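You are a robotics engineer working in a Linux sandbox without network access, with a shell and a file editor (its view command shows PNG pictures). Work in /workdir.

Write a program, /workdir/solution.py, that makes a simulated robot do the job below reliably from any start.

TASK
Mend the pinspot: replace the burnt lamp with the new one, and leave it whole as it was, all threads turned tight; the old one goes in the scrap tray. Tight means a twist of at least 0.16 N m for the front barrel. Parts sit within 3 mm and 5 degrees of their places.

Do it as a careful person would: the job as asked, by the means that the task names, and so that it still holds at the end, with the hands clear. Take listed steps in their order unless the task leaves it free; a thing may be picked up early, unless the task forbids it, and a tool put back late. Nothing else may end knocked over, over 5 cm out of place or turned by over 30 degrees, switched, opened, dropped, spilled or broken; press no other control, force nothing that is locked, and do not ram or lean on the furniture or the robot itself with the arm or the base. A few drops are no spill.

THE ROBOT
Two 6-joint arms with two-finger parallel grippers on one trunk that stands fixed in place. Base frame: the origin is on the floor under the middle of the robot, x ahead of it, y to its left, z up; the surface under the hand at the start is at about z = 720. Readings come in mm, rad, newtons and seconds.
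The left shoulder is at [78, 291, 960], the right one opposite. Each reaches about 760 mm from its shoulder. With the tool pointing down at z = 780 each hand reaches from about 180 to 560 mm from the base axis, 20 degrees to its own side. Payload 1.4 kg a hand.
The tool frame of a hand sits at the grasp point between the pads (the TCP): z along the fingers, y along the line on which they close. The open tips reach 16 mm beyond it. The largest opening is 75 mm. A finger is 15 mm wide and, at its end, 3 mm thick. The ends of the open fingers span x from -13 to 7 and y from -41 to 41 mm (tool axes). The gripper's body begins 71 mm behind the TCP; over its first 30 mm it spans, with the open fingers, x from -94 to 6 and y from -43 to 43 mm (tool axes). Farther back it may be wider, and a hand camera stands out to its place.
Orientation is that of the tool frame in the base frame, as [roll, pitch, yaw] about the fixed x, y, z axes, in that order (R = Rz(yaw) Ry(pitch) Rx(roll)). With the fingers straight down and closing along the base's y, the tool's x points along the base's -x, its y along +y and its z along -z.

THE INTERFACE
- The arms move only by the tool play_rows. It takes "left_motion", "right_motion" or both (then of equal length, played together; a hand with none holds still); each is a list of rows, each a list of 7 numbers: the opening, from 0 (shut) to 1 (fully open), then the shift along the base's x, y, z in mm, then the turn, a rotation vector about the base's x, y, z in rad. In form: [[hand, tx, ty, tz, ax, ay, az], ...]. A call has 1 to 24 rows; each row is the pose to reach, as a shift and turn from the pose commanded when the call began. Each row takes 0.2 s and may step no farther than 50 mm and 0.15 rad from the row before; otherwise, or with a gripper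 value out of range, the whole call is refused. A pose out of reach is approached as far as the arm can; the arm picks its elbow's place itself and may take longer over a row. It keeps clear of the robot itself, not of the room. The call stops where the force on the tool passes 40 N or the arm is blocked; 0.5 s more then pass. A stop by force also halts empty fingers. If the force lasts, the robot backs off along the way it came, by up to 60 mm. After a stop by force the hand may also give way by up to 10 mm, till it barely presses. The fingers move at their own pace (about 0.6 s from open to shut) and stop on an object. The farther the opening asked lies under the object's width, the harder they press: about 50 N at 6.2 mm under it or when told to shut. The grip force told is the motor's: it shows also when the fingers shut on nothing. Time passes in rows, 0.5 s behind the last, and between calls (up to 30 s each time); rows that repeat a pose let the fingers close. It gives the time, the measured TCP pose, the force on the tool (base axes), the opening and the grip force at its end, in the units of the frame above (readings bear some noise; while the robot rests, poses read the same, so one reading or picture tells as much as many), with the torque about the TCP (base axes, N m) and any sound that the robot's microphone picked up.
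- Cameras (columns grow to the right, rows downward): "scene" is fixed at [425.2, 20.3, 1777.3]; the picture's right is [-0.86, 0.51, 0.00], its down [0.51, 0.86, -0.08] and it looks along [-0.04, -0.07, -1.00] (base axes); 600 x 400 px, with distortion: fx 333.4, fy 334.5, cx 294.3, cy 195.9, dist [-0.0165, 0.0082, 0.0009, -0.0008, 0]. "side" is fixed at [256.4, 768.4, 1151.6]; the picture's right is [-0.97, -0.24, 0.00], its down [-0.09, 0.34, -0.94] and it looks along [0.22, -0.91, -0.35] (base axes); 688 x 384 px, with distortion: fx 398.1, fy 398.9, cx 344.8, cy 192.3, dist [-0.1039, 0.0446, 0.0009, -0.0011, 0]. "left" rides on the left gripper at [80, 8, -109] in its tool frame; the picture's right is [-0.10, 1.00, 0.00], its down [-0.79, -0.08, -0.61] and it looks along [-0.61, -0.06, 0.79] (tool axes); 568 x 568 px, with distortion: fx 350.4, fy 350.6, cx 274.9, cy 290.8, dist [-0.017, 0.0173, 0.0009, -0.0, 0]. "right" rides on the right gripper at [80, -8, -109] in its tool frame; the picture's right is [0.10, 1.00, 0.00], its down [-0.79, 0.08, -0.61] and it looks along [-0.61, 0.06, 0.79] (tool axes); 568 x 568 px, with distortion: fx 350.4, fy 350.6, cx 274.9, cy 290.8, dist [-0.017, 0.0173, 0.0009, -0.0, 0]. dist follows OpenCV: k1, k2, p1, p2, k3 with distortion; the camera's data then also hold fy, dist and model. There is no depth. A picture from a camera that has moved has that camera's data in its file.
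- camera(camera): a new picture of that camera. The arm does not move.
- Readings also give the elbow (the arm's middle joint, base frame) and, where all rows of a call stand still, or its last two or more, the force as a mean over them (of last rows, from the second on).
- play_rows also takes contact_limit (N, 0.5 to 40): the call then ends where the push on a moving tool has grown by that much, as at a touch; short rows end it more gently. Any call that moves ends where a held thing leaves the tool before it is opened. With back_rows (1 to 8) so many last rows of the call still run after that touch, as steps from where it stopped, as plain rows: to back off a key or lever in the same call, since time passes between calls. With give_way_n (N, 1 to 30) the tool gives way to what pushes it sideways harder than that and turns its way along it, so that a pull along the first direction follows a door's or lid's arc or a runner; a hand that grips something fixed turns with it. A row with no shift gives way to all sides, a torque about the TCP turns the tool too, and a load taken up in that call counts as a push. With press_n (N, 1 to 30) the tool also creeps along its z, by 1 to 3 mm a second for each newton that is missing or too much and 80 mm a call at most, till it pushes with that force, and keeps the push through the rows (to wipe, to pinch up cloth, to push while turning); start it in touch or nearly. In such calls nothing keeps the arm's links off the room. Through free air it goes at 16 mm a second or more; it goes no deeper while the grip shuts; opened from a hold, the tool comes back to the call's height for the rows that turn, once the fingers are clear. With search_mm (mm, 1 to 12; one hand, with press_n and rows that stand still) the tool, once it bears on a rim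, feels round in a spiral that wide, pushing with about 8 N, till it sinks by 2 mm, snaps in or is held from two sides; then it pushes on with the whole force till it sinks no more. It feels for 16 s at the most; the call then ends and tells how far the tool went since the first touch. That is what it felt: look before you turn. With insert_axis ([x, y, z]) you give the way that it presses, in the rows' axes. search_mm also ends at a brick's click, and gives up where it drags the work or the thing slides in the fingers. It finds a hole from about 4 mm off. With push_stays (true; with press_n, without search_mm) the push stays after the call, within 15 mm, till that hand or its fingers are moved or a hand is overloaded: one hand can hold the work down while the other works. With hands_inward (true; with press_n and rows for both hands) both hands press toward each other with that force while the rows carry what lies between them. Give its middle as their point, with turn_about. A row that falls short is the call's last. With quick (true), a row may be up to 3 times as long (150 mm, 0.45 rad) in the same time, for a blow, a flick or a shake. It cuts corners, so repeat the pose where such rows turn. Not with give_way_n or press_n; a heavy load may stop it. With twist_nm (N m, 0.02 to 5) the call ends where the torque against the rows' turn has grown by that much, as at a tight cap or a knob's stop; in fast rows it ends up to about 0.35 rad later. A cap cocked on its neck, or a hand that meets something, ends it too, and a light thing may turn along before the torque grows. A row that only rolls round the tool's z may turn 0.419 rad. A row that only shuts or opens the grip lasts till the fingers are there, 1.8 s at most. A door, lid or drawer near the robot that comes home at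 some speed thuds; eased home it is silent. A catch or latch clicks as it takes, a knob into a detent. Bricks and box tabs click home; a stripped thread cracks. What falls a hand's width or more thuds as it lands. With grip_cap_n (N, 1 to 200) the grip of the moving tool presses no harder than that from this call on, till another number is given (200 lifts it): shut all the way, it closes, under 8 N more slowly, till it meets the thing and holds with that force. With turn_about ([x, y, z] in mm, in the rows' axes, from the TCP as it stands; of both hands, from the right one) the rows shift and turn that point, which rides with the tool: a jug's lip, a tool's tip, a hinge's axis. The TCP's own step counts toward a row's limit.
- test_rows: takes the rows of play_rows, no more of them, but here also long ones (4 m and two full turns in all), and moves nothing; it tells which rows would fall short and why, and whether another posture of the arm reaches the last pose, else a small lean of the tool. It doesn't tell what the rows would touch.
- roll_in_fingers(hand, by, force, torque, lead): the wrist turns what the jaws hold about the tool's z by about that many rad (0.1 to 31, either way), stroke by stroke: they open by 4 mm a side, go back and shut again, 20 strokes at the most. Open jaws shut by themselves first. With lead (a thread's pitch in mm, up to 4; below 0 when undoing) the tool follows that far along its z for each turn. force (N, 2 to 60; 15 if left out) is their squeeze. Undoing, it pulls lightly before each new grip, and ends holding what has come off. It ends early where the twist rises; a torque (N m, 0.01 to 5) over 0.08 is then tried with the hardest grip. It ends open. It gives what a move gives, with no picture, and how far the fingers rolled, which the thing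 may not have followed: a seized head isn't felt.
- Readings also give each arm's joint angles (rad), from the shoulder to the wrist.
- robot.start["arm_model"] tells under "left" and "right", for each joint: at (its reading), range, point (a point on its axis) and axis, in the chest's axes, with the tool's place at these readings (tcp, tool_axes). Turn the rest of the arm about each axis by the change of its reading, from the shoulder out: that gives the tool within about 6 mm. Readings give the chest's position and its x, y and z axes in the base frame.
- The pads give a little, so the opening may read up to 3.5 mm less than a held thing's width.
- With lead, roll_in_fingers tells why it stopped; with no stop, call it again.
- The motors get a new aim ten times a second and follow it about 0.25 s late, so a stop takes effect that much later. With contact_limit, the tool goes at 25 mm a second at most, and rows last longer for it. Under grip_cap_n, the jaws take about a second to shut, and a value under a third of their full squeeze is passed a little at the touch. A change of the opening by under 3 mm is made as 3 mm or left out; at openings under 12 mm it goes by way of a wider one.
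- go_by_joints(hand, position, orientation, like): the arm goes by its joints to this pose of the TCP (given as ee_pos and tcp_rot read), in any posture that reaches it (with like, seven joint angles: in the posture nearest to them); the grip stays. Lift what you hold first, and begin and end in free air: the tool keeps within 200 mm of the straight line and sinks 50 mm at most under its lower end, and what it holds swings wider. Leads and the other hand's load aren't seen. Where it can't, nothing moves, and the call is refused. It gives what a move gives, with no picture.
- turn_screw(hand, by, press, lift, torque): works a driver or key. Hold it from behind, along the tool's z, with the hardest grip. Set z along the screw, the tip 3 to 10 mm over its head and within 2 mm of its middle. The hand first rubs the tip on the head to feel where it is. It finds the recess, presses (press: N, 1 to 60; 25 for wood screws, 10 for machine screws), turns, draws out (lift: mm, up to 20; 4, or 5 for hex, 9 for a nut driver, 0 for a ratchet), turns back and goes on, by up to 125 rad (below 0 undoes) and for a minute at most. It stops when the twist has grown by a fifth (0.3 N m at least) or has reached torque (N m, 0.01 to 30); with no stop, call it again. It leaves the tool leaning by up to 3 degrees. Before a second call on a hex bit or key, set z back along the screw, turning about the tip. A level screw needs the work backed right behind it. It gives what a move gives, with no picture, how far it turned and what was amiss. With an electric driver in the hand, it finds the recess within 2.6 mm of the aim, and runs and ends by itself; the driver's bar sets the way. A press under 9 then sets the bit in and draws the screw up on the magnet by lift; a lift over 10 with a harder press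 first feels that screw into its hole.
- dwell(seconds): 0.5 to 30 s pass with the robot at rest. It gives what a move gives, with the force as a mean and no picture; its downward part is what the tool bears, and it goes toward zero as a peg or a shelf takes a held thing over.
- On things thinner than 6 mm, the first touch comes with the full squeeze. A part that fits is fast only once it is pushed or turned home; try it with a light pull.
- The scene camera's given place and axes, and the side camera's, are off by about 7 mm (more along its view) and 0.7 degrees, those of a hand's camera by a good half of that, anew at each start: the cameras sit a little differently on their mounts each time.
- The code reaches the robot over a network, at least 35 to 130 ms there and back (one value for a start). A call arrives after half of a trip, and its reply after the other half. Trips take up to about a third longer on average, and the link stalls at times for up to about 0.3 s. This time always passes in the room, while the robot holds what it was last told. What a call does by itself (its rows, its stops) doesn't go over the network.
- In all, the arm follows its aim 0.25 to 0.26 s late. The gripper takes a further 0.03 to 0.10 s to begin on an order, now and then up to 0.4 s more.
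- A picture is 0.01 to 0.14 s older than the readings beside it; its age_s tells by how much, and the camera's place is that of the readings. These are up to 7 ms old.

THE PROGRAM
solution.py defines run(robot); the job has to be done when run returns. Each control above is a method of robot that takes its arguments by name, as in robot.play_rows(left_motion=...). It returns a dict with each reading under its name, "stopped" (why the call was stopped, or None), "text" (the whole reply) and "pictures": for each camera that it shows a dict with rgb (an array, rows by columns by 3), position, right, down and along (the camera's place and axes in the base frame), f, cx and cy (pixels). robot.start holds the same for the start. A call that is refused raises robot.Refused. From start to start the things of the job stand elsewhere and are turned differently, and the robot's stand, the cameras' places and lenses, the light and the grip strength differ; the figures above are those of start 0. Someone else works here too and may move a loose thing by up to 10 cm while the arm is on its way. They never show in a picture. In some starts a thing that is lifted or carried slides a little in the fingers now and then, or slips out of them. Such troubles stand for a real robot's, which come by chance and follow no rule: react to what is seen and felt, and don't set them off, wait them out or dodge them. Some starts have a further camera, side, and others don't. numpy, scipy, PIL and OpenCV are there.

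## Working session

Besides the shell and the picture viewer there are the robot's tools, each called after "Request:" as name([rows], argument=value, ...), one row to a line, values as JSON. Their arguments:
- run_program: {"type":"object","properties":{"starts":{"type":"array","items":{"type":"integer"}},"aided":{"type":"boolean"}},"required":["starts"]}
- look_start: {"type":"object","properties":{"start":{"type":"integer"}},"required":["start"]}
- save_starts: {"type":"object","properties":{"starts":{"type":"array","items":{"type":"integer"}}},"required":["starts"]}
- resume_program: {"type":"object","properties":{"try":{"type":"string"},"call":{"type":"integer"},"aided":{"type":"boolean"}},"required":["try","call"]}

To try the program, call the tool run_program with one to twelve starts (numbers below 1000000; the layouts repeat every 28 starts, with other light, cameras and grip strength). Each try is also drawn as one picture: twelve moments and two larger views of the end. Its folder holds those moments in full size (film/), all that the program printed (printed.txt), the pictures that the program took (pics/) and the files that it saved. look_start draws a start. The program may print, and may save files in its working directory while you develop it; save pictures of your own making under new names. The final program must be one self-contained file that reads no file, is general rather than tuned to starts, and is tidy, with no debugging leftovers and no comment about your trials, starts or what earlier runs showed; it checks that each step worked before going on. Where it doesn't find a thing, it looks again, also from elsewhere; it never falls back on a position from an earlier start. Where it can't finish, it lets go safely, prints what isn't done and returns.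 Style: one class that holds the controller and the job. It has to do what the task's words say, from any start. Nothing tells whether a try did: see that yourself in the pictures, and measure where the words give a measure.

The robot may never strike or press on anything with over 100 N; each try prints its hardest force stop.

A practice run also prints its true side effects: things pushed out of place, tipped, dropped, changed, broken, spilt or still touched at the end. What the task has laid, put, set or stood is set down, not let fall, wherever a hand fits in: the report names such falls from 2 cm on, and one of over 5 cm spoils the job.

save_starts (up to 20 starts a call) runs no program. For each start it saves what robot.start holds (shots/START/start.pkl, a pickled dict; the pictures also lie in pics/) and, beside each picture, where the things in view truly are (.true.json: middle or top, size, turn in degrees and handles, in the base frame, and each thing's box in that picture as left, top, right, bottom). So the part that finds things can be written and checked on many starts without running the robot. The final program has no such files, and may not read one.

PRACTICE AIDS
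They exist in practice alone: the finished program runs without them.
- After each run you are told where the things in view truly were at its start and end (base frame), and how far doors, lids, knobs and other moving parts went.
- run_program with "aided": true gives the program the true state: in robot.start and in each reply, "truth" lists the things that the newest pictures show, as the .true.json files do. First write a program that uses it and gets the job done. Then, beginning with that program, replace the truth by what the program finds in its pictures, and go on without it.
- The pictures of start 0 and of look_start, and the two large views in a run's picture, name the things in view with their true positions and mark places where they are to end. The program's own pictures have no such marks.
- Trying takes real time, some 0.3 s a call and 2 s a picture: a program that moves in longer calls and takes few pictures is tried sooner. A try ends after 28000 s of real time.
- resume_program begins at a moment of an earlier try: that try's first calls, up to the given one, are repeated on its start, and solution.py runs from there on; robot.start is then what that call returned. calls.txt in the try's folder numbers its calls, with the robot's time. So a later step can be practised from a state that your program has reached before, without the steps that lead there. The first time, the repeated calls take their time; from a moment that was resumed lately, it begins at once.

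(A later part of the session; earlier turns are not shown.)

```bash
cd /workdir; cat src/5_robot.py
```

```text
class PinspotRepair:
    """The controller for both arms, and the job."""

    def __init__(self, robot):
        self.robot = robot
        self.left, self.right = (self.make_arm(name, side) for name, side in (("left", 1), ("right", -1)))
        # coloured: the piece of it that shows its colours; tilts: the ways it may rest on the table
        # seat: the height of its foot on the pinspot; proud: how far above that it may stop when lowered
        # waist: where it is gripped; bite: how far toward the fingertips; squeeze: with how many newtons
        # cant, short, dip: its tilt in degrees, its offset toward the arm and its depth as it enters
        self.barrel = Record(name="front barrel", profile=BARREL, coloured=BARREL, colours=(DARK,), tilts=(0, np.pi / 2),
                             seat=60.0, proud=13, lift=170, leans=(25, 32, 39, 46), waist=60, bite=0, squeeze=28, cant=-8, short=3, dip=13)
        self.stack = Record(name="lens tube", profile=STACK, coloured=LENS, colours=(AMBER, RED), tilts=(0, np.pi / 2),
                            seat=69.4, proud=3.5, lift=140, leans=(25, 32, 39, 46), waist=29, bite=0, squeeze=26, cant=-6, short=2, dip=6)
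        self.burnt, self.lamp = (Record(name=name, profile=LAMP, coloured=LAMP, colours=(PALE, DARK), tilts=(0, LAMP_LIES, np.pi),
                                        seat=60.4, proud=7, lift=105, leans=(33, 40, 48), waist=41, bite=5, squeeze=35, cant=14, short=1.8, dip=3)
                                 for name in ("burnt lamp", "new lamp"))
        self.parts = [self.burnt, self.lamp, self.stack, self.barrel]
        for part in self.parts:
            part.arm = self.left if part is self.lamp else self.right
            part.pose = None  # where it was last seen on the table
        self.fitted = [self.burnt, self.stack, self.barrel]
        self.pinspot = self.tray = self.block = None
        self.working = self.left
        self.bare = np.zeros(CELLS.shape[:2], bool)  # where the table's top has been seen
        self.plugged = self.tight = self.snapped = False
        self.read(robot.start)
        for arm in (self.left, self.right):
            arm.goal = arm.q

    def make_arm(self, name, side):
        start = self.robot.start
        model, chest = start["arm_model"][name], np.array(start["chest position"])
        points = np.array(model["point"])[JOINTS] + chest
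        camera, p = make_view(start["pictures"][name]), np.array(start[name + "_ee_pos"])
        R = Rotation.from_euler("xyz", start[name + "_tcp_rot"]).as_matrix()
        mount = (camera.place - p) @ R, R.T @ camera.axes
        return Record(name=name, side=side, base=points[0], points=points, axes=unit(np.array(model["axis"])[JOINTS]),
                      rest=np.array(model["at"])[JOINTS], limits=np.array(model["range"])[JOINTS],
                      tcp=np.array(model["tcp"]) + chest, frame=Rotation.from_matrix(np.array(model["tool_axes"]).T).as_matrix(),
                      offsets=np.zeros(6), shift=np.zeros(3), drawn=mount, mount=mount, wood=camera.wood,
                      jaws=1.0, held=None, grasp=None, lead=np.zeros(3), calibrated=False, retired=False, regrip=False)

    # ------------------------------------------------------------ moving
    # arm.goal is the posture in which the arm would rest, in free air, under its present command.

    def read(self, reply):
        self.reply = reply
        self.snapped |= "snap" in reply["text"].partition("heard:")[2]
        for arm in (self.left, self.right):
            R = Rotation.from_euler("xyz", reply[arm.name + "_tcp_rot"]).as_matrix()
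            rough = np.array(reply[arm.name + "_joint angles"])[JOINTS]
            fine = inverse(arm, np.array(reply[arm.name + "_ee_pos"]), R, rough)
            arm.q = rough if fine is None else fine
            arm.p, arm.R = true_pose(arm, arm.q)
            arm.opening, arm.force, arm.torque = (np.array(reply[f"{arm.name}_{key}"]) for key in ("opening", "force", "ft_torque"))

    def play(self, arm, postures, hold=2, **options):
        p0, R0, _ = forward(arm, arm.goal)
        poses = [forward(arm, q) for q in postures]
        rows = [[arm.jaws, *(p - p0), *turn_of(R @ R0.T)] for p, R, _ in poses + poses[-1:] * hold]
        self.read(self.robot.play_rows(**{arm.name + "_motion": np.array(rows).tolist()}, **options))
        arm.goal, arm.retired = postures[-1], False
        if self.reply["stopped"]:
            arm.goal = arm.q
            if "twist_nm" not in options:
                raise RuntimeError(f"the {arm.name} arm was {self.reply['stopped']}")

    def line(self, arm, p, R, q):
        """Postures along the straight way from posture q to this pose, or None."""
        p0, R0 = true_pose(arm, q)
        turn, way = turn_of(R @ R0.T), [q]
        for share in np.linspace(0, 1, 2 + int(max(norm(p - p0) / 15, norm(turn) / .08)))[1:]:
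            way.append(nearest(arm, p0 + share * (p - p0), rotation(share * turn) @ R0, way[-1]))
            if abs(way[-1] - way[-2]).max() > .5 or norm(turn_of(true_pose(arm, way[-1])[1] @ R0.T @ rotation(-share * turn))) > .45:
                return None
        return way

    def follow(self, arm, way, pace=30, hold=2, **options):
        """Go along these postures at up to so many mm a row, gently at both ends of each call."""
        way, poses = np.array(way), [forward(arm, q) for q in way]
        rows = [max(norm(b[0] - a[0]) / pace, norm(turn_of(b[1] @ a[1].T)) / min(.13, pace / 100), abs(dq).max() / .14)
                for a, b, dq in zip(poses, poses[1:], np.diff(way, axis=0))]
        marks = np.r_[0, np.cumsum(rows)] + 1e-9 * np.arange(len(way))
        calls = int(marks[-1] / 17) + 1
        share = marks[-1] / calls
        for call in range(calls):
            at = (call + eased(int(np.ceil(share + min(4, 1.5 * share))))) * share
            self.play(arm, list(np.array([np.interp(at, marks, angles) for angles in way.T]).T), hold * (call == calls - 1), **options)
            if self.reply["stopped"]:
                return

    def move(self, arm, p, R=None, pace=30, hold=2):
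        way = self.line(arm, p, true_pose(arm, arm.goal)[1] if R is None else R, arm.goal)
        if way is None:
            raise RuntimeError(f"the {arm.name} arm does not reach {np.round(p)}")
        self.follow(arm, way, pace, hold)

    def settle(self, arm, p, R, within=.7, tries=5):
        """In free air, take out what friction and sag leave of a move."""
        for _ in range(tries):
            miss, tilt = p - arm.p, norm(turn_of(R @ arm.R.T))
            if norm(miss[:2]) < within and abs(miss[2]) < 1 + 1.5 * within and tilt < (.4 + within) * DEG:
                break
            arm.goal = arm.q
            self.move(arm, p, R, 8)

    def push(self, arm, force):
        """Lead the command so that the soft joints push upward with this force. A push partly to the side
        needs a shorter lead. Returns False if the lead would still be too long."""
        J = forward(arm, arm.q)[2][:3]
        give = J.T / STIFFNESS[:, None]
        straight = np.linalg.solve(J @ give, UP)
        for share in np.linspace(0, 1, 21):
            wanted = force * (UP + share * (straight / straight[2] - UP))
            if norm(true_pose(arm, arm.q + give @ wanted)[0] - arm.p) < 90 and norm(wanted) < 33:
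                self.follow(arm, [arm.goal, arm.q + give @ wanted], 8, 3)
                return True
        return False

    def rock(self, arm):
        """Rock the hand round by a few degrees about its grasp point, so that a part that has caught on an edge comes free."""
        p, R = true_pose(arm, arm.goal)
        cone = [nearest(arm, p, rotation(level(angle) * (2 + angle / 6) * DEG) @ R, arm.goal) for angle in np.arange(17) * np.pi / 4]
        self.follow(arm, [arm.goal, *cone, arm.goal], 5)

    def relax(self, arm):
        """In touch with something, take the command back to where the hand is."""
        self.follow(arm, [arm.goal, arm.q], 10, 1)

    def set_jaws(self, arm, opening, squeeze=200):
        arm.jaws = opening / 75
        self.play(arm, [arm.goal], 0, grip_cap_n=squeeze)

    def heights(self, but=None):
        """How high the things on each cell of the table reach, with a little room round them."""
        unknown = ~self.bare & (CELLS[..., 0] > (self.pinspot.p[0] + 90 if self.pinspot else 700))
        unknown = cv2.dilate(cv2.erode(np.uint8(unknown), disc(33)), disc(45))
        # What hides the far side of the table is taken to rise like a board that leans back.
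        high = np.float32(np.minimum(np.cumsum(np.maximum.accumulate(unknown), 0) * 2 * CELL, 275))
        hulls = [round_hull(part.profile, part.pose.p, part.pose.R) for part in self.parts if part.pose and part is not but]
        for thing, size in ((self.pinspot, (60, 75, 13)), (self.block, (30, 30, 18))):
            if thing:
                hulls.append(thing.p + lattice(thing.R, size, size))
        if self.pinspot:
            hulls.append(self.pinspot.p + KNOBS @ self.pinspot.R.T)
            hulls += [round_hull(profile, self.pinspot.p, self.pinspot.R) for profile in (HOUSING, SOCKET)]
            hulls += [round_hull(part.profile, *self.seat_of(part)) for part in self.fitted if part is not but]
        hulls.sort(key=lambda hull: hull[:, 2].max())
        if self.tray:  # its walls, then the floor between them
            hulls[:0] = [self.tray.p + lattice(self.tray.R, size, size) for size in ((78, 58, 32), (68, 48, 4))]
        for hull in hulls:
            corners = cv2.convexHull(np.round(cell_of(hull)).astype(np.int32))
            cv2.fillConvexPoly(high, corners, hull[:, 2].max() - TABLE)
        return high

    def room(self, arm, poses, high, opening=None, margin=15, loaded=True):
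        """The least height of the hand, and of what it holds, over whatever lies within the margin."""
        points = hand_points(arm.opening if opening is None else opening)
        if arm.held and loaded:
            points = np.vstack([points, round_hull(arm.held.profile, arm.grasp.p, arm.grasp.R)])
        points = np.vstack([p + points @ R.T for p, R in poses])
        below = 0 if high is None else pick(cv2.dilate(high, disc(margin)), cell_of(points))
        return (points[:, 2] - TABLE - below).min()

    def route(self, arm, p, R, high):
        """A clear way to the pose: straight, or else up, across and down."""
        here, turned = true_pose(arm, arm.goal)
        end = posture(arm, p, R)
        if end is None:
            return None
        for height in (0, 830, 880, 930, 960, 1000):
            if 0 < height < min(here[2], p[2]):
                continue
            over = [np.r_[place[:2], max(place[2], height)] for place in (here, p)]
            up, down = self.line(arm, over[0], turned, arm.goal), self.line(arm, over[1], R, end)
            if up is None or down is None:
                continue
            for across in (self.line(arm, over[1], R, up[-1]), list(np.linspace(up[-1], down[-1], 30))):
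                if across and abs(across[-1] - down[-1]).max() < .05:
                    poses = [true_pose(arm, q) for q in across]
                    ends = [true_pose(arm, q) for q in down]
                    if self.room(arm, poses, high) > 15 and self.room(arm, ends, high, margin=3) > 0:
                        return up + across + down[::-1]
        return None

    def travel(self, arm, p, R, hold=3):
        arm.goal = arm.q
        way = self.route(arm, p, R, self.heights())
        if way is None:
            raise RuntimeError(f"the {arm.name} arm has no clear way to {np.round(p)}")
        self.follow(arm, way, 24 if arm.held else 34, hold)

    def retire(self, arm):
        if not arm.retired:
            self.travel(arm, np.array([235, 400 * arm.side, 950]), leaning(.4 * arm.side, 10 * DEG), 0)
            arm.retired = True

    def other(self, arm):
        return self.left if arm is self.right else self.right

    def use(self, arm):
        self.retire(self.other(arm))
        self.working = arm
        return arm

    def radial(self, arm, place):
        return heading(place - arm.base)

    def seat_of(self, part):
        return self.pinspot.p + self.pinspot.R[:, 2] * part.seat, self.pinspot.R

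    # ------------------------------------------------------------ looking

    def aim_view(self, arm, view):
        """Give the view the camera's true place, as far as it is known, and mask the hand in it."""
        view.tool = p, R = true_pose(arm, view.q)
        view.place, view.axes = p + R @ arm.mount[0], R @ arm.mount[1]
        view.blind = shadow(view, [p + hull @ R.T for hull in fingers(view.opening) + [PALM]], 4)
        return view

    def look(self, arm):
        view = make_view(self.robot.camera(camera=arm.name)["pictures"][arm.name], arm.wood)
        arm.wood += (view.wood - arm.wood) / 4
        R = view.axes @ arm.drawn[1].T
        q = inverse(arm, view.place - R @ arm.drawn[0], R, arm.q)
        view.q, view.opening = arm.q if q is None else q, arm.opening
        return self.aim_view(arm, view)

    def look_at(self, arm, place, distance, azimuth, slopes=(20, 35, 5, 50)):
        """Look at a place from about this far, with the first lean of the tool that can get there."""
        high = self.heights()
        arm.goal = arm.q
        for slope in slopes:
            for turn in (0, .4, -.4):
                R = leaning(azimuth + turn, slope * DEG)
                p = place - R @ (arm.mount[0] + unit(np.array([-.42, 0, .91])) * distance)
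                if self.route(arm, p, R, high):
                    self.travel(arm, p, R)
                    return self.look(arm)
        return None

    def survey(self, arm):
        """Views of the arm's half of the table, one after the other."""
        for x, y in ((430, 130), (380, 330), (560, 300), (580, 80), (420, -60), (400, 500), (260, 200)):
            place = np.array([x, y * arm.side, TABLE])
            view = self.look_at(arm, place, 390, self.radial(arm, place) / 2, (10, 25, 40))
            if view:
                yield view

    def chart(self, view):
        self.bare |= cv2.morphologyEx(np.uint8(from_above(view) == WOOD), cv2.MORPH_OPEN, np.ones((6, 6))) > 0

    # ------------------------------------------------------------ calibrating

    def calibrate_camera(self, arm):
        """Find where the camera truly sits, from the fingers' edges at three openings."""
        place, axes = arm.drawn
        sightings = []
        for opening, turn in ((75, 0), (0, .2), (38, -.2), (75, .4)):
            arm.jaws = opening / 75
            self.travel(arm, np.array([300, 300 * arm.side, 930]), leaning(turn, 5 * DEG))
            view = self.look(arm)
            view.place, view.axes, view.blind = place, axes, np.zeros_like(view.blind)
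            sightings.append((view, finger_edges(arm.opening, place)))
        starts = [best_shift(view, model, place, np.eye(3), lattice(axes, (9, 9, 9), (1.5, 1.5, 3)))[0] for view, model in sightings]
        fit = max((fit_pose(sightings, place + shift, np.eye(3), trust(3, .25), (6, 4, 3, 2, 2), (place, np.eye(3)))
                   for shift in starts), key=lambda fit: fit.score)
        if fit.score < .5:
            raise RuntimeError(f"the {arm.name} camera does not show its fingers")
        arm.mount = (place + (place - fit.p) @ fit.R, fit.R.T @ axes)

    def fit_pinspot(self, view, guess, doubt, calibrated=True):
        """The pinspot's pose in this view, within some mm of the guess, or None."""
        model = pinspot_edges(self.fitted[-1] if self.fitted else None)
        p, R = np.r_[guess.p[:2], TABLE], rotation(UP * heading(guess.R[:, 0]))
        frame = np.eye(3) if calibrated else view.axes
        p = p + best_shift(view, model, p, R, lattice(frame, (doubt, doubt, 0), (1.5, 1.5, 1)))[0]
        if calibrated:
            fit = fit_pose([(view, model)], p, R, trust([doubt, doubt, 1.5], [.5, .5, 4]), (8, 5, 3, 2, 2))
        else:
            fit = fit_pose([(view, model)], p, R, trust(doubt, 4), (10, 10, 7, 7, 5, 3, 2, 2))
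        return fit if fit.score > .55 and fit.count > 45 else None

    def search_pinspot(self, view):
        fits = [self.fit_pinspot(view, Record(p=guess.p, R=guess.R @ rotation(UP * turn)), 15, False)
                for guess in find_rectangles(from_above(view, TABLE + 12), DARK, (60, 75), 2) for turn in (0, np.pi)]
        return max((fit for fit in fits if fit and fit.count > 80), key=lambda fit: fit.count, default=None)

    def solve_joints(self, arm, sightings, anchor=None):
        """The joints' offsets and the base's shift that make all the sightings of the pinspot agree."""
        spread = np.r_[np.array([2, .5, .5, 2.5, 2.5, 3]) * DEG, 40, 40, 15]
        start = anchor or sightings[-1][1]

        def misfit(x):
            arm.offsets, arm.shift = np.split(x[:9] * spread, [6])
            self.pinspot = Record(p=np.r_[start.p[:2] + x[9:11], TABLE], R=rotation(UP * (heading(start.R[:, 0]) + x[11] * DEG)))
            gaps = [x[:9], x[9:] * (10 if anchor else 0.003)]
            for view, fit in sightings:
                p, R = true_pose(arm, view.q)
                turn = R @ arm.mount[1] @ view.axes.T
                seen = p + R @ arm.mount[0] + turn @ (fit.p - view.place)
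                gaps.append(fit.weights @ np.r_[seen - self.pinspot.p, turn_of(turn @ fit.R @ self.pinspot.R.T)])
            return np.concatenate(gaps)

        for view, fit in sightings:
            lever = np.block([[np.eye(3), cross(np.eye(3), fit.p - view.place).T], [np.zeros((3, 3)), np.eye(3)]])
            noise = np.linalg.inv(fit.information + trust(50, 20)) + lever @ np.linalg.inv(trust(.5, .12)) @ lever.T
            fit.weights = np.linalg.cholesky(np.linalg.inv(noise)).T
        best = least_squares(misfit, np.r_[np.r_[arm.offsets, arm.shift] / spread, 0, 0, 0], loss="soft_l1", max_nfev=15)
        gaps = misfit(best.x)[12:].reshape(-1, 6)
        self.read(self.reply)
        return np.sqrt(np.mean(gaps ** 2, 1))

    def find_pinspot(self, arm):
        for view in self.survey(arm):
            fit = self.search_pinspot(view)
            if fit:
                return Record(p=sight(view, project(view, fit.p), TABLE), R=rotation(UP * heading(fit.R[:, 0])))
        raise RuntimeError("the pinspot is nowhere in sight")

    def calibrate_joints(self, arm):
        """Look at the pinspot from all round, and fit the arm's errors to what is seen."""
        anchor, sightings = self.pinspot, []
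        self.pinspot = anchor or self.find_pinspot(arm)
        stations = ((0, 20, 110, 190), (45, 12, 100, 180), (50, 32, 85, 135), (0, 48, 90, 125), (-50, 32, 85, 135),
                    (-45, 12, 100, 180), (0, 28, 15, 200), (25, 35, 110, 160), (-25, 35, 110, 160))
        for turn, lean, back, height in stations * 2:
            azimuth = self.radial(arm, self.pinspot.p) + turn * DEG
            p, R = self.pinspot.p - level(azimuth) * back + UP * height, leaning(azimuth, lean * DEG)
            if not self.route(arm, p, R, self.heights()):
                continue
            self.travel(arm, p, R)
            view = self.look(arm)
            fit = self.fit_pinspot(view, self.pinspot, 24, False) or self.search_pinspot(view)
            if fit:
                sightings.append((view, fit))
                while self.solve_joints(arm, sightings).max() > 5 and len(sightings) > 1:
                    sightings.pop(0)  # the pinspot was moved, or mistaken
            if len(sightings) == 7:
                break
        if len(sightings) < 5:
            self.pinspot = None
            raise RuntimeError(f"the {arm.name} arm's sightings of the pinspot do not agree")
        if anchor and norm(anchor.p - self.pinspot.p) < 40:
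            self.solve_joints(arm, sightings, anchor)
        for view, _ in sightings:
            self.chart(self.aim_view(arm, view))
```

```bash
cd /workdir; cat src/3_models.py
```

```text
# ---------------------------------------------------------------- the shapes of things

# Corners of a finger in tool axes, y counted outward from its pad.
FINGER = np.array([[5.4, 0, 15.9], [-8, 0, 15.1], [-38.6, .5, -28], [8, 1.6, 13.2], [8.2, 6.3, -14.3],
                   [8.5, 18.8, -44.6], [8.5, 22, -64], [-64, 0, -64], [-64, 22, -64]])
PALM = np.array([[9, y, z] for y in (-48, 0, 48) for z in (-58, -110)], float)

# Profiles of the round parts, and the heights at which they sit on the pinspot.
LAMP = np.array([[0, 0, 0], [8, 0, 1], [8, 20, 1], [13.4, 26.8, 1], [17.05, 35.8, 1], [17.05, 46.7, 1], [0, 46.7, 0]])
STACK = np.array([[0, 0, 0], [22.7, 0, 1], [22.7, 55.3, 2], [22.7, 67.4, 1], [21.5, 68.6, 1], [0, 68.6, 0]])
LENS = np.array([[0, 55.3, 0], [22.7, 55.3, 1], [22.7, 68.6, 1], [0, 68.6, 0]])
BARREL = np.array([[0, 0, 0], [27.4, 0, 1], [28.05, .7, 1], [28.05, 91.3, 1], [27.4, 92, 1], [0, 92, 0]])
SOCKET = np.array([[0, 59, 0], [28, 59, 0], [28, 60, 0], [23, 60, 2], [23, 69.3, 1], [17.4, 69.3, 0], [17.4, 75.6, 1],
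                   [9, 75.6, 2], [0, 75.6, 0]])
HOUSING = np.array([[0, 12, 0], [31, 12, 0], [31, 59, 0], [0, 59, 0]])
KNOBS = np.array([[x, y, z] for x in (-16, 16) for y in (-47, 47) for z in (12, 52)], float)
SOCKET_TOP = 75.6
LAMP_LIES = 75.5 * DEG  # the tilt of a lamp on its side
RING = np.array([level(angle) for angle in np.arange(24) * np.pi / 12])


def fingers(opening):
    return [FINGER * [1, side, 1] + Y * side * opening / 2 for side in (-1, 1)]


def finger_edges(opening, origin):
    rows = []
    for side, (tip, heel, root, nail, joint, knuckle, *_) in zip((-1, 1), fingers(opening)):
        rows += [line(nail, joint, Y * side, BRIGHTER, 12), line(joint, knuckle, Y * side, BRIGHTER, 12),
                 line(.7 * tip + .3 * nail, .3 * tip + .7 * nail, UP, BRIGHTER, 3)]
        if opening > 50:
            rows += [line(tip, heel, -Y * side, BRIGHTER, 6), line(heel, root, -Y * side, BRIGHTER, 16)]
    rows = np.vstack(rows)
    rows[:, :3] -= origin + .05 * rows[:, 6:9]
    return lambda eye: rows


def plate_edges(eye):
    """The pinspot's foot plate, with its rounded edges, and the label on it."""
    rows = []
    for out, half, length in ((X, 60, 71), (-X, 60, 71), (Y, 75, 56), (-Y, 75, 56)):
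        along = cross(UP, out)
        core = out * (half - 3) + UP * (5 if eye @ out > half else 9.3)
        normal = unit(cross(along, eye - core))
        normal *= np.sign(normal @ out)
        rows.append(line(core + 3 * normal - along * length, core + 3 * normal + along * length, normal, BRIGHTER, 30))
    for x, out in ((-54, -X), (-38, X)):
        rows.append(line([x, -33, 12.5], [x, 33, 12.5], out, DARKER, 16))
    for out in (Y, -Y):
        rows.append(line(out * 35 + [-52, 0, 12.5], out * 35 + [-40, 0, 12.5], out, DARKER, 6))
    return np.vstack(rows)


def block_edges(eye):
    """The top of the lamp's block, and the hole in it."""
    rows = [line(30 * (out - cross(UP, out)), 30 * (out + cross(UP, out)), out, DARKER, 14) for out in (X, Y, -X, -Y)]
    rows += [line(9 * out - cross(UP, out), 9 * out + cross(UP, out), out, BRIGHTER, 1) for out in RING]
    return np.vstack(rows) + np.r_[0, 0, 18, np.zeros(7)]


def round_edges(profile, sunk=0):
    """The edge model of a round part, less a length at its foot that is out of sight."""
    def model(eye):
        rows = outline(profile, eye, profile[:, 0].max() / 10)
        return rows[rows[:, 2] >= sunk]
    return model


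def girth(profile, height):
    return 2 * np.interp(height, profile[1:-1, 1], profile[1:-1, 0])


def round_hull(profile, p, R):
    """Points on the rings of a round part."""
    return p + np.vstack([RING * r + UP * z for r, z, _ in profile[1:-1]]) @ R.T


def round_pieces(profile, p, R):
    """A round part as convex pieces."""
    points = round_hull(profile, p, R)
    return [points[i:i + 2 * len(RING)] for i in range(0, len(points) - len(RING), len(RING))]


def pinspot_edges(part):
    """The edge model of the pinspot with this part as its outermost one, or with none."""
    def model(eye):
        rows = plate_edges(eye)
        way = rows[:, None, :3] + unit(eye - rows[:, :3])[:, None] * np.arange(0, 120, 4.)[:, None]
        rows = rows[~((way > KNOBS.min(0)) & (way < KNOBS.max(0))).all(2).any(1) & ~hidden(HOUSING, rows[:, :3], eye)]
        rows = np.vstack([rows[~hidden(SOCKET, rows[:, :3], eye)], outline(SOCKET, eye)])
        if part is None:
            return rows
        cover = part.profile + [.6, part.seat, 0]
        rows = rows[~hidden(cover, rows[:, :3], eye)]
        if part.profile is BARREL:
            barrel = outline(BARREL + [0, part.seat, 0], eye, 4)
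            barrel[:, 9] = BRIGHTER
            rows = np.vstack([rows[(rows[:, 2] < 20)], barrel[barrel[:, 2] > part.seat + 25]])
        return rows
    return model


def hand_points(opening):
    """Points all over the hand, its camera and its wrist, in tool axes."""
    share = np.linspace(0, 1, 7)[:, None]
    points = [f[a] + share * (f[b] - f[a]) for f in fingers(opening)
              for a, b in ((0, 1), (1, 2), (3, 4), (4, 5), (2, 7), (5, 6), (7, 8))]
    points.append(lattice(np.eye(3), (52, 48, 20), (13, 12, 20)) + [-44, 0, -86])
    points.append(lattice(np.eye(3), (20, 30, 20), (20, 15, 20)) + [84, 0, -116])
    points.append(lattice(np.eye(3), (45, 45, 50), (22.5, 22.5, 50)) + [0, 0, -170])
    return np.vstack(points)


# ---------------------------------------------------------------- maps of the table

CELL = 3.0
CELLS = np.stack(np.meshgrid(np.arange(120, 900, CELL), np.arange(-690, 690, CELL), indexing="ij"), -1)


def cell_of(points):
    """Column and row of the map's cell under each point."""
    return ((points[..., :2] - CELLS[0, 0]) / CELL)[..., ::-1]


def disc(radius):
    return cv2.getStructuringElement(cv2.MORPH_ELLIPSE, (2 * int(radius / CELL) + 1,) * 2)


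def from_above(view, height=TABLE, image=None):
    """The view's colours, or another image of it, laid out on a level plane."""
    points = np.dstack([CELLS, np.full(CELLS.shape[:2], height)])
    laid = pick(np.where(view.blind, UNSEEN, view.colours if image is None else image), project(view, points), UNSEEN)
    steep = norm(CELLS - view.place[:2]) < 3 * (view.place[2] - height)
    return np.where(steep & ((points - view.place) @ view.axes[:, 2] > 30), laid, UNSEEN)


def ring_mean(values, inner, outer):
    """For each cell, the mean of the values between two distances from it."""
    reach = int(outer / CELL)
    distance = np.hypot(*np.mgrid[-reach:reach + 1, -reach:reach + 1]) * CELL
    ring = (distance >= inner) & (distance <= outer)
    return cv2.filter2D(values.astype(np.float32), -1, ring / ring.sum())


def peaks(merit, least, count, apart):
    """The best cells of a map that lie this far apart."""
    merit = merit.copy()
    for _ in range(count):
        i = np.unravel_index(merit.argmax(), merit.shape)
        if merit[i] > least:
            yield i
        merit[norm(CELLS - CELLS[i]) < apart] = least


def find_rectangles(colours, colour, halves, count):
    """The likeliest places and turns for a rectangle of this colour with wood all round it."""
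    evidence = (colours == colour).astype(np.float32) - (colours == WOOD)
    reach = int((norm(np.array(halves)) + 18) / CELL)
    offsets = np.stack(np.mgrid[-reach:reach + 1, -reach:reach + 1], -1) * CELL
    yaws, merits = np.arange(-90, 90, 5) * DEG, []
    for yaw in yaws:
        outside = (abs(offsets @ rotation(UP * yaw)[:2, :2]) - halves).max(-1)
        inner, border = outside < 0, (outside >= 0) & (outside < 15)
        merits.append(cv2.filter2D(evidence, -1, inner / inner.sum() - border / border.sum()) / 2)
    best, turns = np.max(merits, 0), yaws[np.argmax(merits, 0)]
    return [Record(p=np.r_[CELLS[i], TABLE], R=rotation(UP * turns[i]), score=best[i]) for i in peaks(best, .3, count, min(halves))]


def find_block(view):
    """The lamp's block is as brown as the table: it is told by its dark hole and its edges."""
    grey = from_above(view, TABLE + 18, view.grey)
    seen, light = ring_mean(grey > 0, 0, 26) > .9, np.log(grey + 10)
    fits = [fit_pose([(view, block_edges)], np.r_[CELLS[i], TABLE], rotation(UP * yaw * DEG), trust([4, 4, 1.5], [.5, .5, 10]), (5, 3, 2))
            for i in peaks(seen * (ring_mean(light, 12, 26) - ring_mean(light, 0, 7)) * (ring_mean(from_above(view, TABLE + 18) == WOOD, 0, 26) > .8), .25, 2, 30)
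            for yaw in range(0, 90, 15)]
    return max((fit for fit in fits if fit.score > .6 and fit.count > 40), key=lambda fit: fit.score, default=None)


def match_shadow(view, evidence, hulls, reach):
    """How well the bodies' shadow covers a patch of evidence, and at which shift of up to so many pixels."""
    inner = shadow(view, hulls)
    if inner.sum() < 50:
        return -1.0, np.zeros(2)
    grow = int(2 + np.sqrt(inner.sum()) / 10)
    outer = cv2.dilate(inner.astype(np.uint8), np.ones((2 * grow + 1,) * 2, np.uint8))
    x, y, w, h = cv2.boundingRect(outer)
    inner, border = inner[y:y + h, x:x + w], ((outer > 0) & ~inner)[y:y + h, x:x + w]
    patch = np.pad(evidence, reach)[y:y + h + 2 * reach, x:x + w + 2 * reach]
    merits = cv2.matchTemplate(patch, np.float32(inner / inner.sum() - border / max(border.sum(), 1)), cv2.TM_CCORR) / 2
    _, merit, _, at = cv2.minMaxLoc(merits)
    return merit, np.array(at) - reach


def resting_pose(part, place, azimuth, tilt):
    """The pose of a round part that rests with its middle over this place, its top tilted toward the azimuth."""
    R = rotation(UP * azimuth) @ rotation(Y * tilt)
    return place - np.r_[R[:2, 2] * part.profile[-1, 1] / 2, round_hull(part.profile, 0, R)[:, 2].min()], R


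def resting_poses(part):
    """The ways in which a round part rests on the table, its middle over the origin."""
    return [resting_pose(part, UP * TABLE, yaw * DEG, tilt) for tilt in part.tilts for yaw in range(0, 360, 20 if 0 < tilt < np.pi else 360)]


def evidence_of(view, part):
    """For each pixel: 1 if it has the part's colours, -1 if it shows the table or the tray."""
    return ~view.blind * (np.float32(np.isin(view.colours, part.colours)) - np.isin(view.colours, (WOOD, RED)))


def colour_share(view, part, p, R):
    """How much of what is in sight of a part at this pose has its colours."""
    seen = view.colours[shadow(view, round_pieces(part.coloured, p, R)) & ~view.blind]
    return np.isin(seen, part.colours).sum() / max(len(seen), 100)


def fit_resting(view, part, p, R):
    """Fit a part that stands or lies on the table. Its merit is how well edges and colours bear it out."""
    prior = trust([6, 6, 2.5], [.3, .3, 12], rotation(UP * heading(R[:, 2])))
    fit = fit_pose([(view, round_edges(part.profile))], p, R, prior, (6, 4, 3, 2, 2))
    colour = match_shadow(view, evidence_of(view, part), round_pieces(part.coloured, fit.p, fit.R), 0)[0]
    fit.merit = (fit.score + colour) * (fit.score > .3 and colour > .3 and abs(fit.p[2] - p[2]) < 10)
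    return fit


def find_round(view, part, where):
    """Search these cells of the table for a round part, standing or lying: first by colour, then by its edges."""
    radius, (low, top) = part.coloured[:, 0].max(), part.coloured[[0, -1], 1]
    size, height, evidence = max(top - low, 2 * radius), (low + top) / 2, evidence_of(view, part)
    laid = from_above(view, TABLE + height, evidence)
    found = []
    for i in peaks(where * (ring_mean(laid, 0, radius) - ring_mean(laid, .7 * size, .7 * size + 12)), .35, 3, size):
        guesses = []
        for p, R in resting_poses(part):
            middle = p + R[:, 2] * height
            pixel = project(view, np.r_[CELLS[i], TABLE + height])
            p = p + sight(view, pixel, middle[2]) - middle
            merit, shift = match_shadow(view, evidence, round_pieces(part.coloured, p, R), int(size / 2 * view.focal[0] / norm(p - view.place)))
            guesses.append((merit, p + sight(view, pixel + shift, middle[2]) - sight(view, pixel, middle[2]), R))
        found += [fit_resting(view, part, p, R) for merit, p, R in sorted(guesses, key=lambda guess: -guess[0])[:4] if merit > .35]
    return max((fit for fit in found if fit.merit > .95), key=lambda fit: fit.merit, default=None)
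```

```bash
cd /workdir; cat src/1_geometry.py src/2_vision.py; cat wrap.py; cat chk.sh res.sh
```

```text
"""Mend the pinspot: open it, change the lamp, close it again.

The motors' readings are off by degrees, so each arm first calibrates its hand camera on its own
fingers and its joints on the pinspot. From then on every part is placed by fitting its outline in
the hand camera's pictures, on the table as well as in the fingers. Lengths are in mm.
"""
from itertools import product
from types import SimpleNamespace as Record

import cv2
import numpy as np
from scipy.ndimage import map_coordinates
from scipy.optimize import least_squares
from scipy.spatial.transform import Rotation

DEG = np.pi / 180
X, Y, UP = np.eye(3)
TABLE = 720.0
TIGHT = 0.16  # N m
STIFFNESS = np.array([80e3, 80e3, 80e3, 10e3, 10e3, 10e3])  # of the joints, in N mm a radian
FORWARD, SIDEWAYS = (0, 25, -25, 50, -50), (-90, 90, -75, 75, -105, 105)  # turns of the hand from the way its arm points
JOINTS = [0, 1, 3, 4, 5, 6]  # the third of the seven readings belongs to no joint


# ---------------------------------------------------------------- rotations and arm kinematics

def norm(v):
    return np.linalg.norm(v, axis=-1)


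def unit(v):
    return v / np.maximum(norm(v), 1e-12)[..., None]


def cross(a, b):
    return a[..., [1, 2, 0]] * b[..., [2, 0, 1]] - a[..., [2, 0, 1]] * b[..., [1, 2, 0]]


def wrap(angle):
    return (angle + np.pi) % (2 * np.pi) - np.pi


def heading(v):
    return np.arctan2(v[1], v[0])


def level(azimuth):
    return np.array([np.cos(azimuth), np.sin(azimuth), 0.0])


def rotation(vector):
    return cv2.Rodrigues(np.asarray(vector, float))[0]


def turn_of(matrix):
    return Rotation.from_matrix(matrix).as_rotvec()


def swing(a, b):
    """The least rotation that takes direction a to direction b."""
    axis = cross(a, b)
    return rotation(unit(axis) * np.arctan2(norm(axis), a @ b))


def leaning(azimuth, lean):
    """Tool axes with the fingers tipped from straight down toward the azimuth, the camera behind."""
    return rotation(UP * azimuth) @ rotation(-Y * lean) @ np.diag([-1.0, 1.0, -1.0])


def forward(arm, q):
    """Tool place, tool axes and Jacobian at these joint angles."""
    R, t, points, axes = np.eye(3), np.zeros(3), np.empty((6, 3)), np.empty((6, 3))
    for i in range(6):
        points[i], axes[i] = R @ arm.points[i] + t, R @ arm.axes[i]
        R = R @ rotation(arm.axes[i] * (q[i] - arm.rest[i]))
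        t = points[i] - R @ arm.points[i]
    p = R @ arm.tcp + t
    return p, R @ arm.frame, np.vstack([cross(axes, p - points).T, axes.T])


def inverse(arm, p, R, q):
    """Joint angles near q that give this pose, or None."""
    scale = np.array([.005] * 3 + [1] * 3)
    for _ in range(30):
        p0, R0, J = forward(arm, q)
        error, J = np.r_[p - p0, turn_of(R @ R0.T)] * scale, J * scale[:, None]
        if norm(error) < 3e-5:
            return q
        step = np.linalg.solve(J.T @ J + 1e-4 * np.eye(6), J.T @ error)
        q = q + step * min(1, .5 / abs(step).max())
        q[2] = max(q[2], .02)
    return None


def true_pose(arm, q):
    p, R, _ = forward(arm, q + arm.offsets)
    return p + arm.shift, R


def leeway(arm, q):
    """How far a posture keeps from the joints' limits, from a straight elbow, and from a wrist bent hard at long reach."""
    return np.r_[q - arm.limits[:, 0], arm.limits[:, 1] - q, q[2] - .42, 1.1 + .35 * q[2] - q[3]]


def posture(arm, p, R, q=None, margin=.04):
    """The joint readings at which the tool truly has this pose, or None if it is out of reach."""
    q = inverse(arm, p - arm.shift, R, (arm.rest if q is None else q) + arm.offsets)
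    return None if q is None or leeway(arm, q - arm.offsets).min() < margin else q - arm.offsets


def nearest(arm, p, R, q):
    """The posture for this pose; if there is none, one that gives up some of the turn to keep the place."""
    def misfit(q):
        place, axes = true_pose(arm, q)
        return np.r_[place - p, 40 * turn_of(axes @ R.T), 1000 * np.minimum(leeway(arm, q), 0)]
    exact = posture(arm, p, R, q, 0)
    return least_squares(misfit, q, max_nfev=12).x if exact is None else exact


def eased(count):
    """Shares of a move for so many rows, speeding up and slowing down over a few of them."""
    i = np.arange(count) + .5
    speed = np.minimum(np.minimum(i, count - i), 4)
    return np.cumsum(speed) / speed.sum()


# ---------------------------------------------------------------- pictures and edge fitting
# An edge sample is a row: point (3), tangent (3), outward direction (3), kind of step.

BRIGHTER, DARKER, ANY = 1, -1, 0  # what the outside of an edge is, beside its inside
UNSEEN, WOOD, DARK, PALE, AMBER, RED = range(6)


def sort_colours(rgb, warmth):
    """Name each pixel's colour, taking the picture's wood, of about this warmth, as the measure of its light and cast."""
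    logs = np.log(cv2.GaussianBlur(rgb, (0, 0), .8) + 6)
    warm, red, grey = logs[..., 0] - logs[..., 2], logs[..., 0] - logs[..., 1], rgb.mean(2)
    redness, light = warmth / 3, 135
    for width in (.15, .1, .1):
        wood = (abs(warm - warmth) < width) & (grey > 60) & (red < .3)
        if wood.sum() > 5000:
            warmth, redness, light = (np.median(x[wood]) for x in (warm, red, grey))
    colours = np.where(grey < .62 * light, DARK, PALE)
    colours[(warm > warmth - .17) & (grey > .3 * light)] = WOOD
    lit = rgb[..., 0] > .35 * light
    colours[lit & (warm > warmth + .55)] = AMBER
    colours[lit & (red > redness + .25) & (warm - warmth < 1.3 * (red - redness))] = RED
    return colours.astype(np.uint8), warmth


def make_view(picture, wood=.4):
    rgb = cv2.GaussianBlur(np.asarray(picture["rgb"], np.float32), (0, 0), .6)
    warmth = cv2.GaussianBlur(rgb[..., 0] - rgb[..., 2], (0, 0), .6)
    axes = np.array([picture["right"], picture["down"], picture["along"]], float).T
    colours, wood = sort_colours(rgb, wood)
    return Record(grey=rgb.mean(2), warmth=warmth, colours=colours, wood=wood, blind=np.zeros(rgb.shape[:2], bool),
                  place=np.array(picture["position"], float), axes=Rotation.from_matrix(axes).as_matrix(),
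                  focal=np.array([picture["f"], picture.get("fy", picture["f"])]),
                  centre=np.array([picture["cx"], picture["cy"]]),
                  dist=np.array(picture.get("dist", [0] * 5), float))


def project(view, points):
    local = (points - view.place) @ view.axes
    depth = np.maximum(local[..., 2], 1e-3)
    x, y = np.clip(local[..., 0] / depth, -9, 9), np.clip(local[..., 1] / depth, -9, 9)
    k1, k2, p1, p2, k3 = view.dist
    r2 = np.minimum(x * x + y * y, 2.5)
    gain = 1 + r2 * (k1 + r2 * (k2 + r2 * k3))
    return np.stack([x * gain + 2 * p1 * x * y + p2 * (r2 + 2 * x * x),
                     y * gain + 2 * p2 * x * y + p1 * (r2 + 2 * y * y)], -1) * view.focal + view.centre


def sight(view, pixel, height):
    """The point at this height that the pixel shows."""
    plain = (np.reshape(pixel, (1, 1, 2)) - view.centre) / view.focal
    ray = view.axes @ np.r_[cv2.undistortPoints(plain, np.eye(3), view.dist).ravel(), 1]
    return view.place + ray * (height - view.place[2]) / ray[2]


def pick(image, pixels, outside=0):
    """The image's values at the nearest pixels."""
    i = np.round(pixels).astype(int)
    x, y = np.clip(i[..., 0], 0, image.shape[1] - 1), np.clip(i[..., 1], 0, image.shape[0] - 1)
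    return np.where((x == i[..., 0]) & (y == i[..., 1]), image[y, x], outside)


def shadow(view, hulls, grow=0):
    """The pixels covered by these convex bodies."""
    mask = np.zeros(view.grey.shape, np.uint8)
    for hull in hulls:
        cv2.fillConvexPoly(mask, cv2.convexHull(np.round(project(view, hull)).astype(np.int32)), 1)
    return cv2.dilate(mask, np.ones((2 * grow + 1,) * 2, np.uint8)) > 0


def masked(view, hulls):
    """The view with these convex bodies blanked out as well."""
    return Record(**{**vars(view), "blind": view.blind | shadow(view, hulls, 4)})


def line(a, b, outward, kind, count):
    a, b = np.array(a, float), np.array(b, float)
    share = (np.arange(count)[:, None] + .5) / count
    return np.c_[a + share * (b - a), np.tile(np.r_[unit(b - a), outward, kind], (count, 1))]


def hidden(profile, points, eye):
    """Which points does a solid of revolution about z hide from the eye?"""
    way = points[:, None] + unit(eye - points)[:, None] * np.arange(3, 160, 3.)[:, None]
    radius = np.interp(way[..., 2], profile[:, 1] + 1e-6 * np.arange(len(profile)), profile[:, 0], 0, 0)
    return (np.hypot(way[..., 0], way[..., 1]) < radius - .3).any(1)


def outline(profile, eye, spacing=2.5):
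    """Edge samples of a solid of revolution about z. Its profile runs from the foot to the top in
    rows of radius, height and a mark: 0 for no edge, 1 for the outline only, 2 for a visible ring."""
    r, z, mark = profile.T
    steps = np.diff(profile[:, :2], axis=0)
    nr, nz = unit(steps)[:, 1], -unit(steps)[:, 0]
    reach, toward = np.hypot(eye[0], eye[1]), heading(eye)
    rows = []
    for i in range(len(steps)):
        lever = nr[i] * r[i] - nz[i] * (eye[2] - z[i])
        if mark[i] and mark[i + 1] and abs(lever) < nr[i] * reach and norm(steps[i]) > spacing:
            for side in (-1, 1):
                e = level(toward + side * np.arccos(lever / (nr[i] * reach)))
                rows.append(line(e * r[i] + UP * z[i], e * r[i + 1] + UP * z[i + 1], e * nr[i] + UP * nz[i],
                                 ANY, int(norm(steps[i]) / spacing)))
        if i and mark[i]:
            angle = np.linspace(-np.pi, np.pi, 2 * int(np.pi * r[i] / spacing) + 1, endpoint=False)
            below, above = (nr[k] * (reach * np.cos(angle) - r[i]) + nz[k] * (eye[2] - z[i]) > 0 for k in (i - 1, i))
            convex = nr[i - 1] * nz[i] - nz[i - 1] * nr[i] > 0
            e = level(0)[None] * np.cos(toward + angle)[:, None] + Y * np.sin(toward + angle)[:, None]
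            ring = np.c_[e * r[i] + UP * z[i], cross(UP, e), e * (nr[i - 1] + nr[i]) + UP * (nz[i - 1] + nz[i]), 0 * angle]
            ring[below & above, 6:9] = (e * steps[i, 0] + UP * steps[i, 1])[below & above]
            rows.append(ring[(below != above) & convex | below & above & (mark[i] == 2)])
    rows = np.vstack(rows)
    return rows[~hidden(profile, rows[:, :3], eye)]


def image_edges(view, model, p, R):
    """The model's edge samples that are in sight: points, pixels, outward normals and kinds."""
    rows = model((view.place - p) @ R)
    points = p + rows[:, :3] @ R.T
    pixels = project(view, points)
    along = project(view, points + .5 * rows[:, 3:6] @ R.T) - pixels
    out = project(view, points + .5 * rows[:, 6:9] @ R.T) - pixels
    normals = unit(along[:, ::-1] * [1, -1])
    normals *= np.where((normals * out).sum(1) < 0, -1, 1)[:, None]
    seen = ~pick(view.blind, pixels, True) & (pixels > 3).all(1) & (pixels < np.array(view.grey.shape[::-1]) - 4).all(1)
    return points[seen], pixels[seen], normals[seen], rows[seen, 9]


def find_edges(view, pixels, normals, kinds, span):
    """How far along its normal each edge truly lies, and whether there is one."""
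    offsets = np.arange(-span - 1, span + 1.01, .5)
    at = pixels[:, None] + offsets[:, None] * normals[:, None]
    at = at + np.array([-1, 0, 1])[:, None, None, None] * (normals[:, ::-1] * [-1, 1])[:, None]
    grey, warmth = (map_coordinates(image, [at[..., 1], at[..., 0]], order=1, mode="nearest").mean(0)
                    for image in (view.grey, view.warmth))
    grey, warmth, offsets = grey[:, 2:] - grey[:, :-2], warmth[:, 2:] - warmth[:, :-2], offsets[1:-1]
    step = np.where(kinds[:, None] == ANY, np.hypot(grey, warmth), grey * kinds[:, None])
    k = np.argmax((step * np.exp(-.5 * (offsets / (1.2 * span)) ** 2))[:, 1:-1], 1) + 1
    a, b, c = (step[np.arange(len(k)), k + j] for j in (-1, 0, 1))
    shift = offsets[k] + .25 * (a - c) / np.minimum(a - 2 * b + c, -1e-6)
    return shift - .18 * kinds, (b >= a) & (b >= c) & (b > 5)  # blur shifts an edge to its dark side


def trust(shifts, turns, frame=np.eye(3)):
    """The information matrix of a pose known to these spreads along and about the frame's axes."""
    both = np.kron(np.eye(2), frame)
    return both @ np.diag(np.r_[np.ones(3) * shifts, np.ones(3) * turns * DEG] ** -2.) @ both.T


def fit_pose(sightings, p, R, prior, spans=(8, 5, 3, 2, 2), centre=None):
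    """Fit a pose to the edges in (view, model) pairs. The prior holds about the centre pose.
    The score is the share of edge samples that are met."""
    p0, R0 = centre or (p, R)
    fit = Record(p=p, R=R, score=0.0, count=0, information=np.zeros((6, 6)))
    for span in spans:
        slopes, gaps, total = [np.zeros((0, 6))], [np.zeros(0)], 0
        for view, model in sightings:
            points, pixels, normals, kinds = image_edges(view, model, fit.p, fit.R)
            if len(points):
                gap, found = find_edges(view, pixels, normals, kinds, span)
                slope = np.stack([((project(view, points + .1 * e) - pixels) * normals).sum(1) * 10 for e in np.eye(3)], 1)
                slopes.append(np.c_[slope, cross(points - fit.p, slope)][found])
                gaps.append(gap[found])
                total += len(points)
        J, gap, x = np.vstack(slopes), np.concatenate(gaps), np.zeros(6)
        off = np.r_[fit.p - p0, turn_of(fit.R @ R0.T)]
        for width in (max(span * .6, 1), max(span * .35, .6), max(span * .25, .5), max(span * .25, .5)):
            weight = 2 / (1 + ((J @ x - gap) / width) ** 2) ** 2
            fit.information = J.T @ (J * weight[:, None])
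            x = np.linalg.solve(fit.information + prior, J.T @ (weight * gap) - prior @ off)
        fit.p, fit.R = fit.p + x[:3], rotation(x[3:]) @ fit.R
        fit.count = int((abs(J @ x - gap) < 1).sum())
        fit.score = fit.count / max(total, 30)
    return fit


def best_shift(view, model, p, R, shifts):
    """Of these shifts of the model, the one that lays it best on the picture's edges, and how well."""
    points, _, normals, kinds = image_edges(view, model, p, R)
    if len(points) < 10:
        return np.zeros(3), 0.0
    keep = slice(None, None, 1 + len(points) // 100)
    soft = cv2.GaussianBlur(np.log(view.grey + 15), (0, 0), 2)
    gy, gx = np.where(view.blind, 0, np.gradient(soft))
    pixels = project(view, points[keep] + shifts[:, None])
    step = pick(gx, pixels) * normals[keep, 0] + pick(gy, pixels) * normals[keep, 1]
    merit = np.clip(np.where(kinds[keep] == ANY, abs(step), step * kinds[keep]), -.02, .1).mean(1)
    return shifts[merit.argmax()], merit.max()


def lattice(frame, spans, steps):
    """Shifts along the frame's axes, up to the spans both ways."""
    ticks = [np.arange(-(span // step), span // step + 1) * step for span, step in zip(spans, steps)]
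    return np.stack(np.meshgrid(*ticks), -1).reshape(-1, 3) @ frame.T

"""dev wrapper: logs truth, keeps checkpoints"""
import sys,time,pickle,os,traceback
sys.path.insert(0,'/workdir')
from core import *
import core
np.set_printoptions(precision=1,suppress=True,linewidth=200)
class Spy:
    def __init__(s,robot,n=0): s.r=robot; s.start=robot.start; s.Refused=robot.Refused; s.n=n; s.truth={}; s.held=lambda:[]; s.note(robot.start)
    def note(s,o):
        s.last=o
        if 'heard' in o['text']: print('    ',s.n,'heard',o.get('heard'))
        for t in o.get('truth') or []:
            if 'centre' in t:
                old=s.truth.get(t['name'])
                if old and t['name'] not in s.held() and (norm(np.array(t['centre'])-old['centre'])>9 or abs(t['tilt']-old['tilt'])>9): print('     ',s.n,'TRUTH',t['name'],old['centre'],'->',t['centre'],'tilt',t['tilt'])
                s.truth[t['name']]=t
        return o
    def __getattr__(s,name):
        def call(**k):
            o=getattr(s.r,name)(**k); s.n+=1; return s.note(o)
        return call
class Job(PinspotRepair):
    def say(s,*a): print(f"[{s.robot.n} t{s.reply['clock']:.0f} c{time.process_time():.0f}]",*a,flush=True)
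    def tr(s,*names):
        for n in names:
            t=s.robot.truth.get(n)
            if t: s.say('   truth',n,t['centre'],'yaw',t['yaw'],'tilt',t['tilt'])
    def advance(s):
        more=super().advance()
        s.say('state',[p.name for p in s.fitted],'held',[a.held and a.held.name for a in(s.left,s.right)],'scrapped',s.scrapped(),'tight',s.tight)
        s.mark(f'{s.robot.n}'); return more
    def run(s):
        s.robot.held=lambda:[n for a in(s.left,s.right) if a.held for n in ([a.held.name]+['amber filter lens']*(a.held is s.stack))]
        super().run()
    def mark(s,name):
        d={k:v for k,v in s.__dict__.items() if k not in('robot','reply')}
        pickle.dump((s.robot.n,d),open(f'state_{name}.pkl','wb'))
    def look(s,arm):
        v=super().look(arm); v.n=s.robot.n
        pic=s.robot.last['pictures'][arm.name]; os.makedirs('views',exist_ok=True)
        pickle.dump(dict(pic=pic,place=v.place,axes=v.axes,q=v.q,opening=v.opening,tool=true_pose(arm,v.q),truth=dict(s.robot.truth),arm=arm.name,pinspot=s.pinspot,held=arm.held and arm.held.name,grasp=arm.grasp),open(f'views/{v.n:03d}.pkl','wb'))
        return v
    @classmethod
    def resume(cls,robot,f):
        n,d=pickle.load(open('/workdir/runs/'+f,'rb')); s=cls.__new__(cls); s.__dict__.update(d); s.robot=Spy(robot,n)
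        class R0: start=pickle.load(open('/workdir/shots/4/start.pkl','rb'))
        F=PinspotRepair(R0)
        for k in('barrel','stack','lamp','burnt'):
            p=getattr(s,k); keep=dict(pose=p.pose,arm=p.arm); vars(p).update(vars(getattr(F,k))); vars(p).update(keep)
        for k,v in vars(F).items(): s.__dict__.setdefault(k,v)
        for a in(s.left,s.right):
            for k,v in vars(F.left).items(): vars(a).setdefault(k,v)
        s.read(robot.start); return s
#!/bin/sh
# chk.sh RUNNO
for r in /workdir/runs/$1_start*; do echo "== ${r##*_start}: line-ups $(grep -E 'line up|state' $r/log.txt | awk '/line up/{n++} /state/{if(n)printf "%d ",n; n=0}')"; grep -E "Setback|TRUTH|Traceback|Error|thud|crack" $r/log.txt | uniq -c | head -${2:-6} | cut -c1-200; done
#!/bin/sh
# res.sh RUN CALL 'stop condition' ['prelude']
cat > /workdir/solution.py <<EOT
import sys; sys.path.insert(0,'/workdir')
from wrap import *
class J(Job):
    def advance(s):
        return super().advance() and not ($3)
def run(robot):
    out=sys.stdout; sys.stdout=open('log.txt','w',buffering=1)
    try:
        s=J.resume(robot,'$1/state_$2.pkl')
        $4
        s.run()
    except Exception as e: traceback.print_exc(file=sys.stdout); print('FAILED',repr(e),file=out)
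EOT
```

```bash
cd /workdir; cp -r src src_ctx6; cat t51.py; cat solution.py | head -40; cat t40.py
```

```text
from t24 import *
import re
o=pickle.load(open('runs/048_start9/probe.pkl','rb')); a=F.right
def jp(arm,q):
    R,t,P=np.eye(3),np.zeros(3),[]
    for i in range(6):
        P.append(R@arm.points[i]+t); R=R@rotation(arm.axes[i]*(q[i]-arm.rest[i])); t=P[-1]-R@arm.points[i]
    return np.array(P)
print(a.points.round(0),a.tcp)
rows=[]
for p,R,lean,turn,q,t in o:
    m=re.search(r'short by (\d+)',t); P=jp(a,q); H=p+hand_points(75)@R.T
    rows.append((int(m[1]) if m else 0,p,lean,turn,P[2],P[3],P[4],H[H[:,0].argmin()],norm(H[:,:2]).min()))
rows.sort(key=lambda r:r[6][0])
np.set_printoptions(precision=0)
for r in rows[:110:2]: print(*r[:8],round(r[8]))
import sys; sys.path.insert(0,'/workdir')
from wrap import *
def run(robot):
    sys.stdout=open('log.txt','w',buffering=1)
    s=Job(Spy(robot)); s.retire(s.left); arm=s.right; out=[]
    p0,R0,_=forward(arm,arm.goal)
    for z in (750,850):
      for lean in (0,25,45):
        for y in (-20,-110,-200,-300):
          for turn in (-40,0,40):
            for x in (330,290,250,210):
                p=np.array([x,y,z],float); R=leaning(s.radial(arm,p)+turn*DEG,lean*DEG); q=posture(arm,p,R)
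                if q is None: continue
                o=robot.test_rows(right_motion=[[1.,*(p-p0),*turn_of(R@R0.T)]])
                out.append((p,R,lean,turn,q,o['text']))
    pickle.dump(out,open('probe.pkl','wb'))
from t24 import *
import sys,glob
def last(run):
    fs=sorted(glob.glob(f'runs/{run}/state_*.pkl'),key=lambda f:int(f.split('_')[-1][:-4])); return fs
if __name__=='__main__':
  for run in ('044_start29','044_start8','044_start32','044_start34','044_start23'):
    j=job(last(run)[-1]); a=j.left; part=j.lamp
    print(run,a.held and a.held.name,a.regrip,a.grasp.p,a.grasp.R[:,2],'upright lean',j.upright_lean(a)/DEG, 'open',a.opening)
    spots=j.free_spots(a); print(np.array(spots)[:,:2].tolist())
    high=j.heights(part); a.goal=a.q
    for tilt in (LAMP_LIES,-LAMP_LIES,np.pi):
        ok=abs(wrap.wrap(j.upright_lean(a)-tilt-5*DEG))<58*DEG; print(' tilt',tilt/DEG,ok)
        if not ok: continue
        for spot in spots[:3]:
            for turn in SIDEWAYS:
                place=spot,j.radial(a,spot)+turn*DEG,tilt; pose=resting_pose(part,*place)
                g=j.plan_grip(a,part,*pose,j.grips(a,part,*pose)[:1])
                p,R=j.holding(a,pose[0],place[1],tilt)
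                print('   ',spot[:2],turn,'grip',bool(g),'post',posture(a,p,R,margin=.08) is not None,'room',round(j.room(a,[(p,R)],high,a.opening+18,9,False),1))
```

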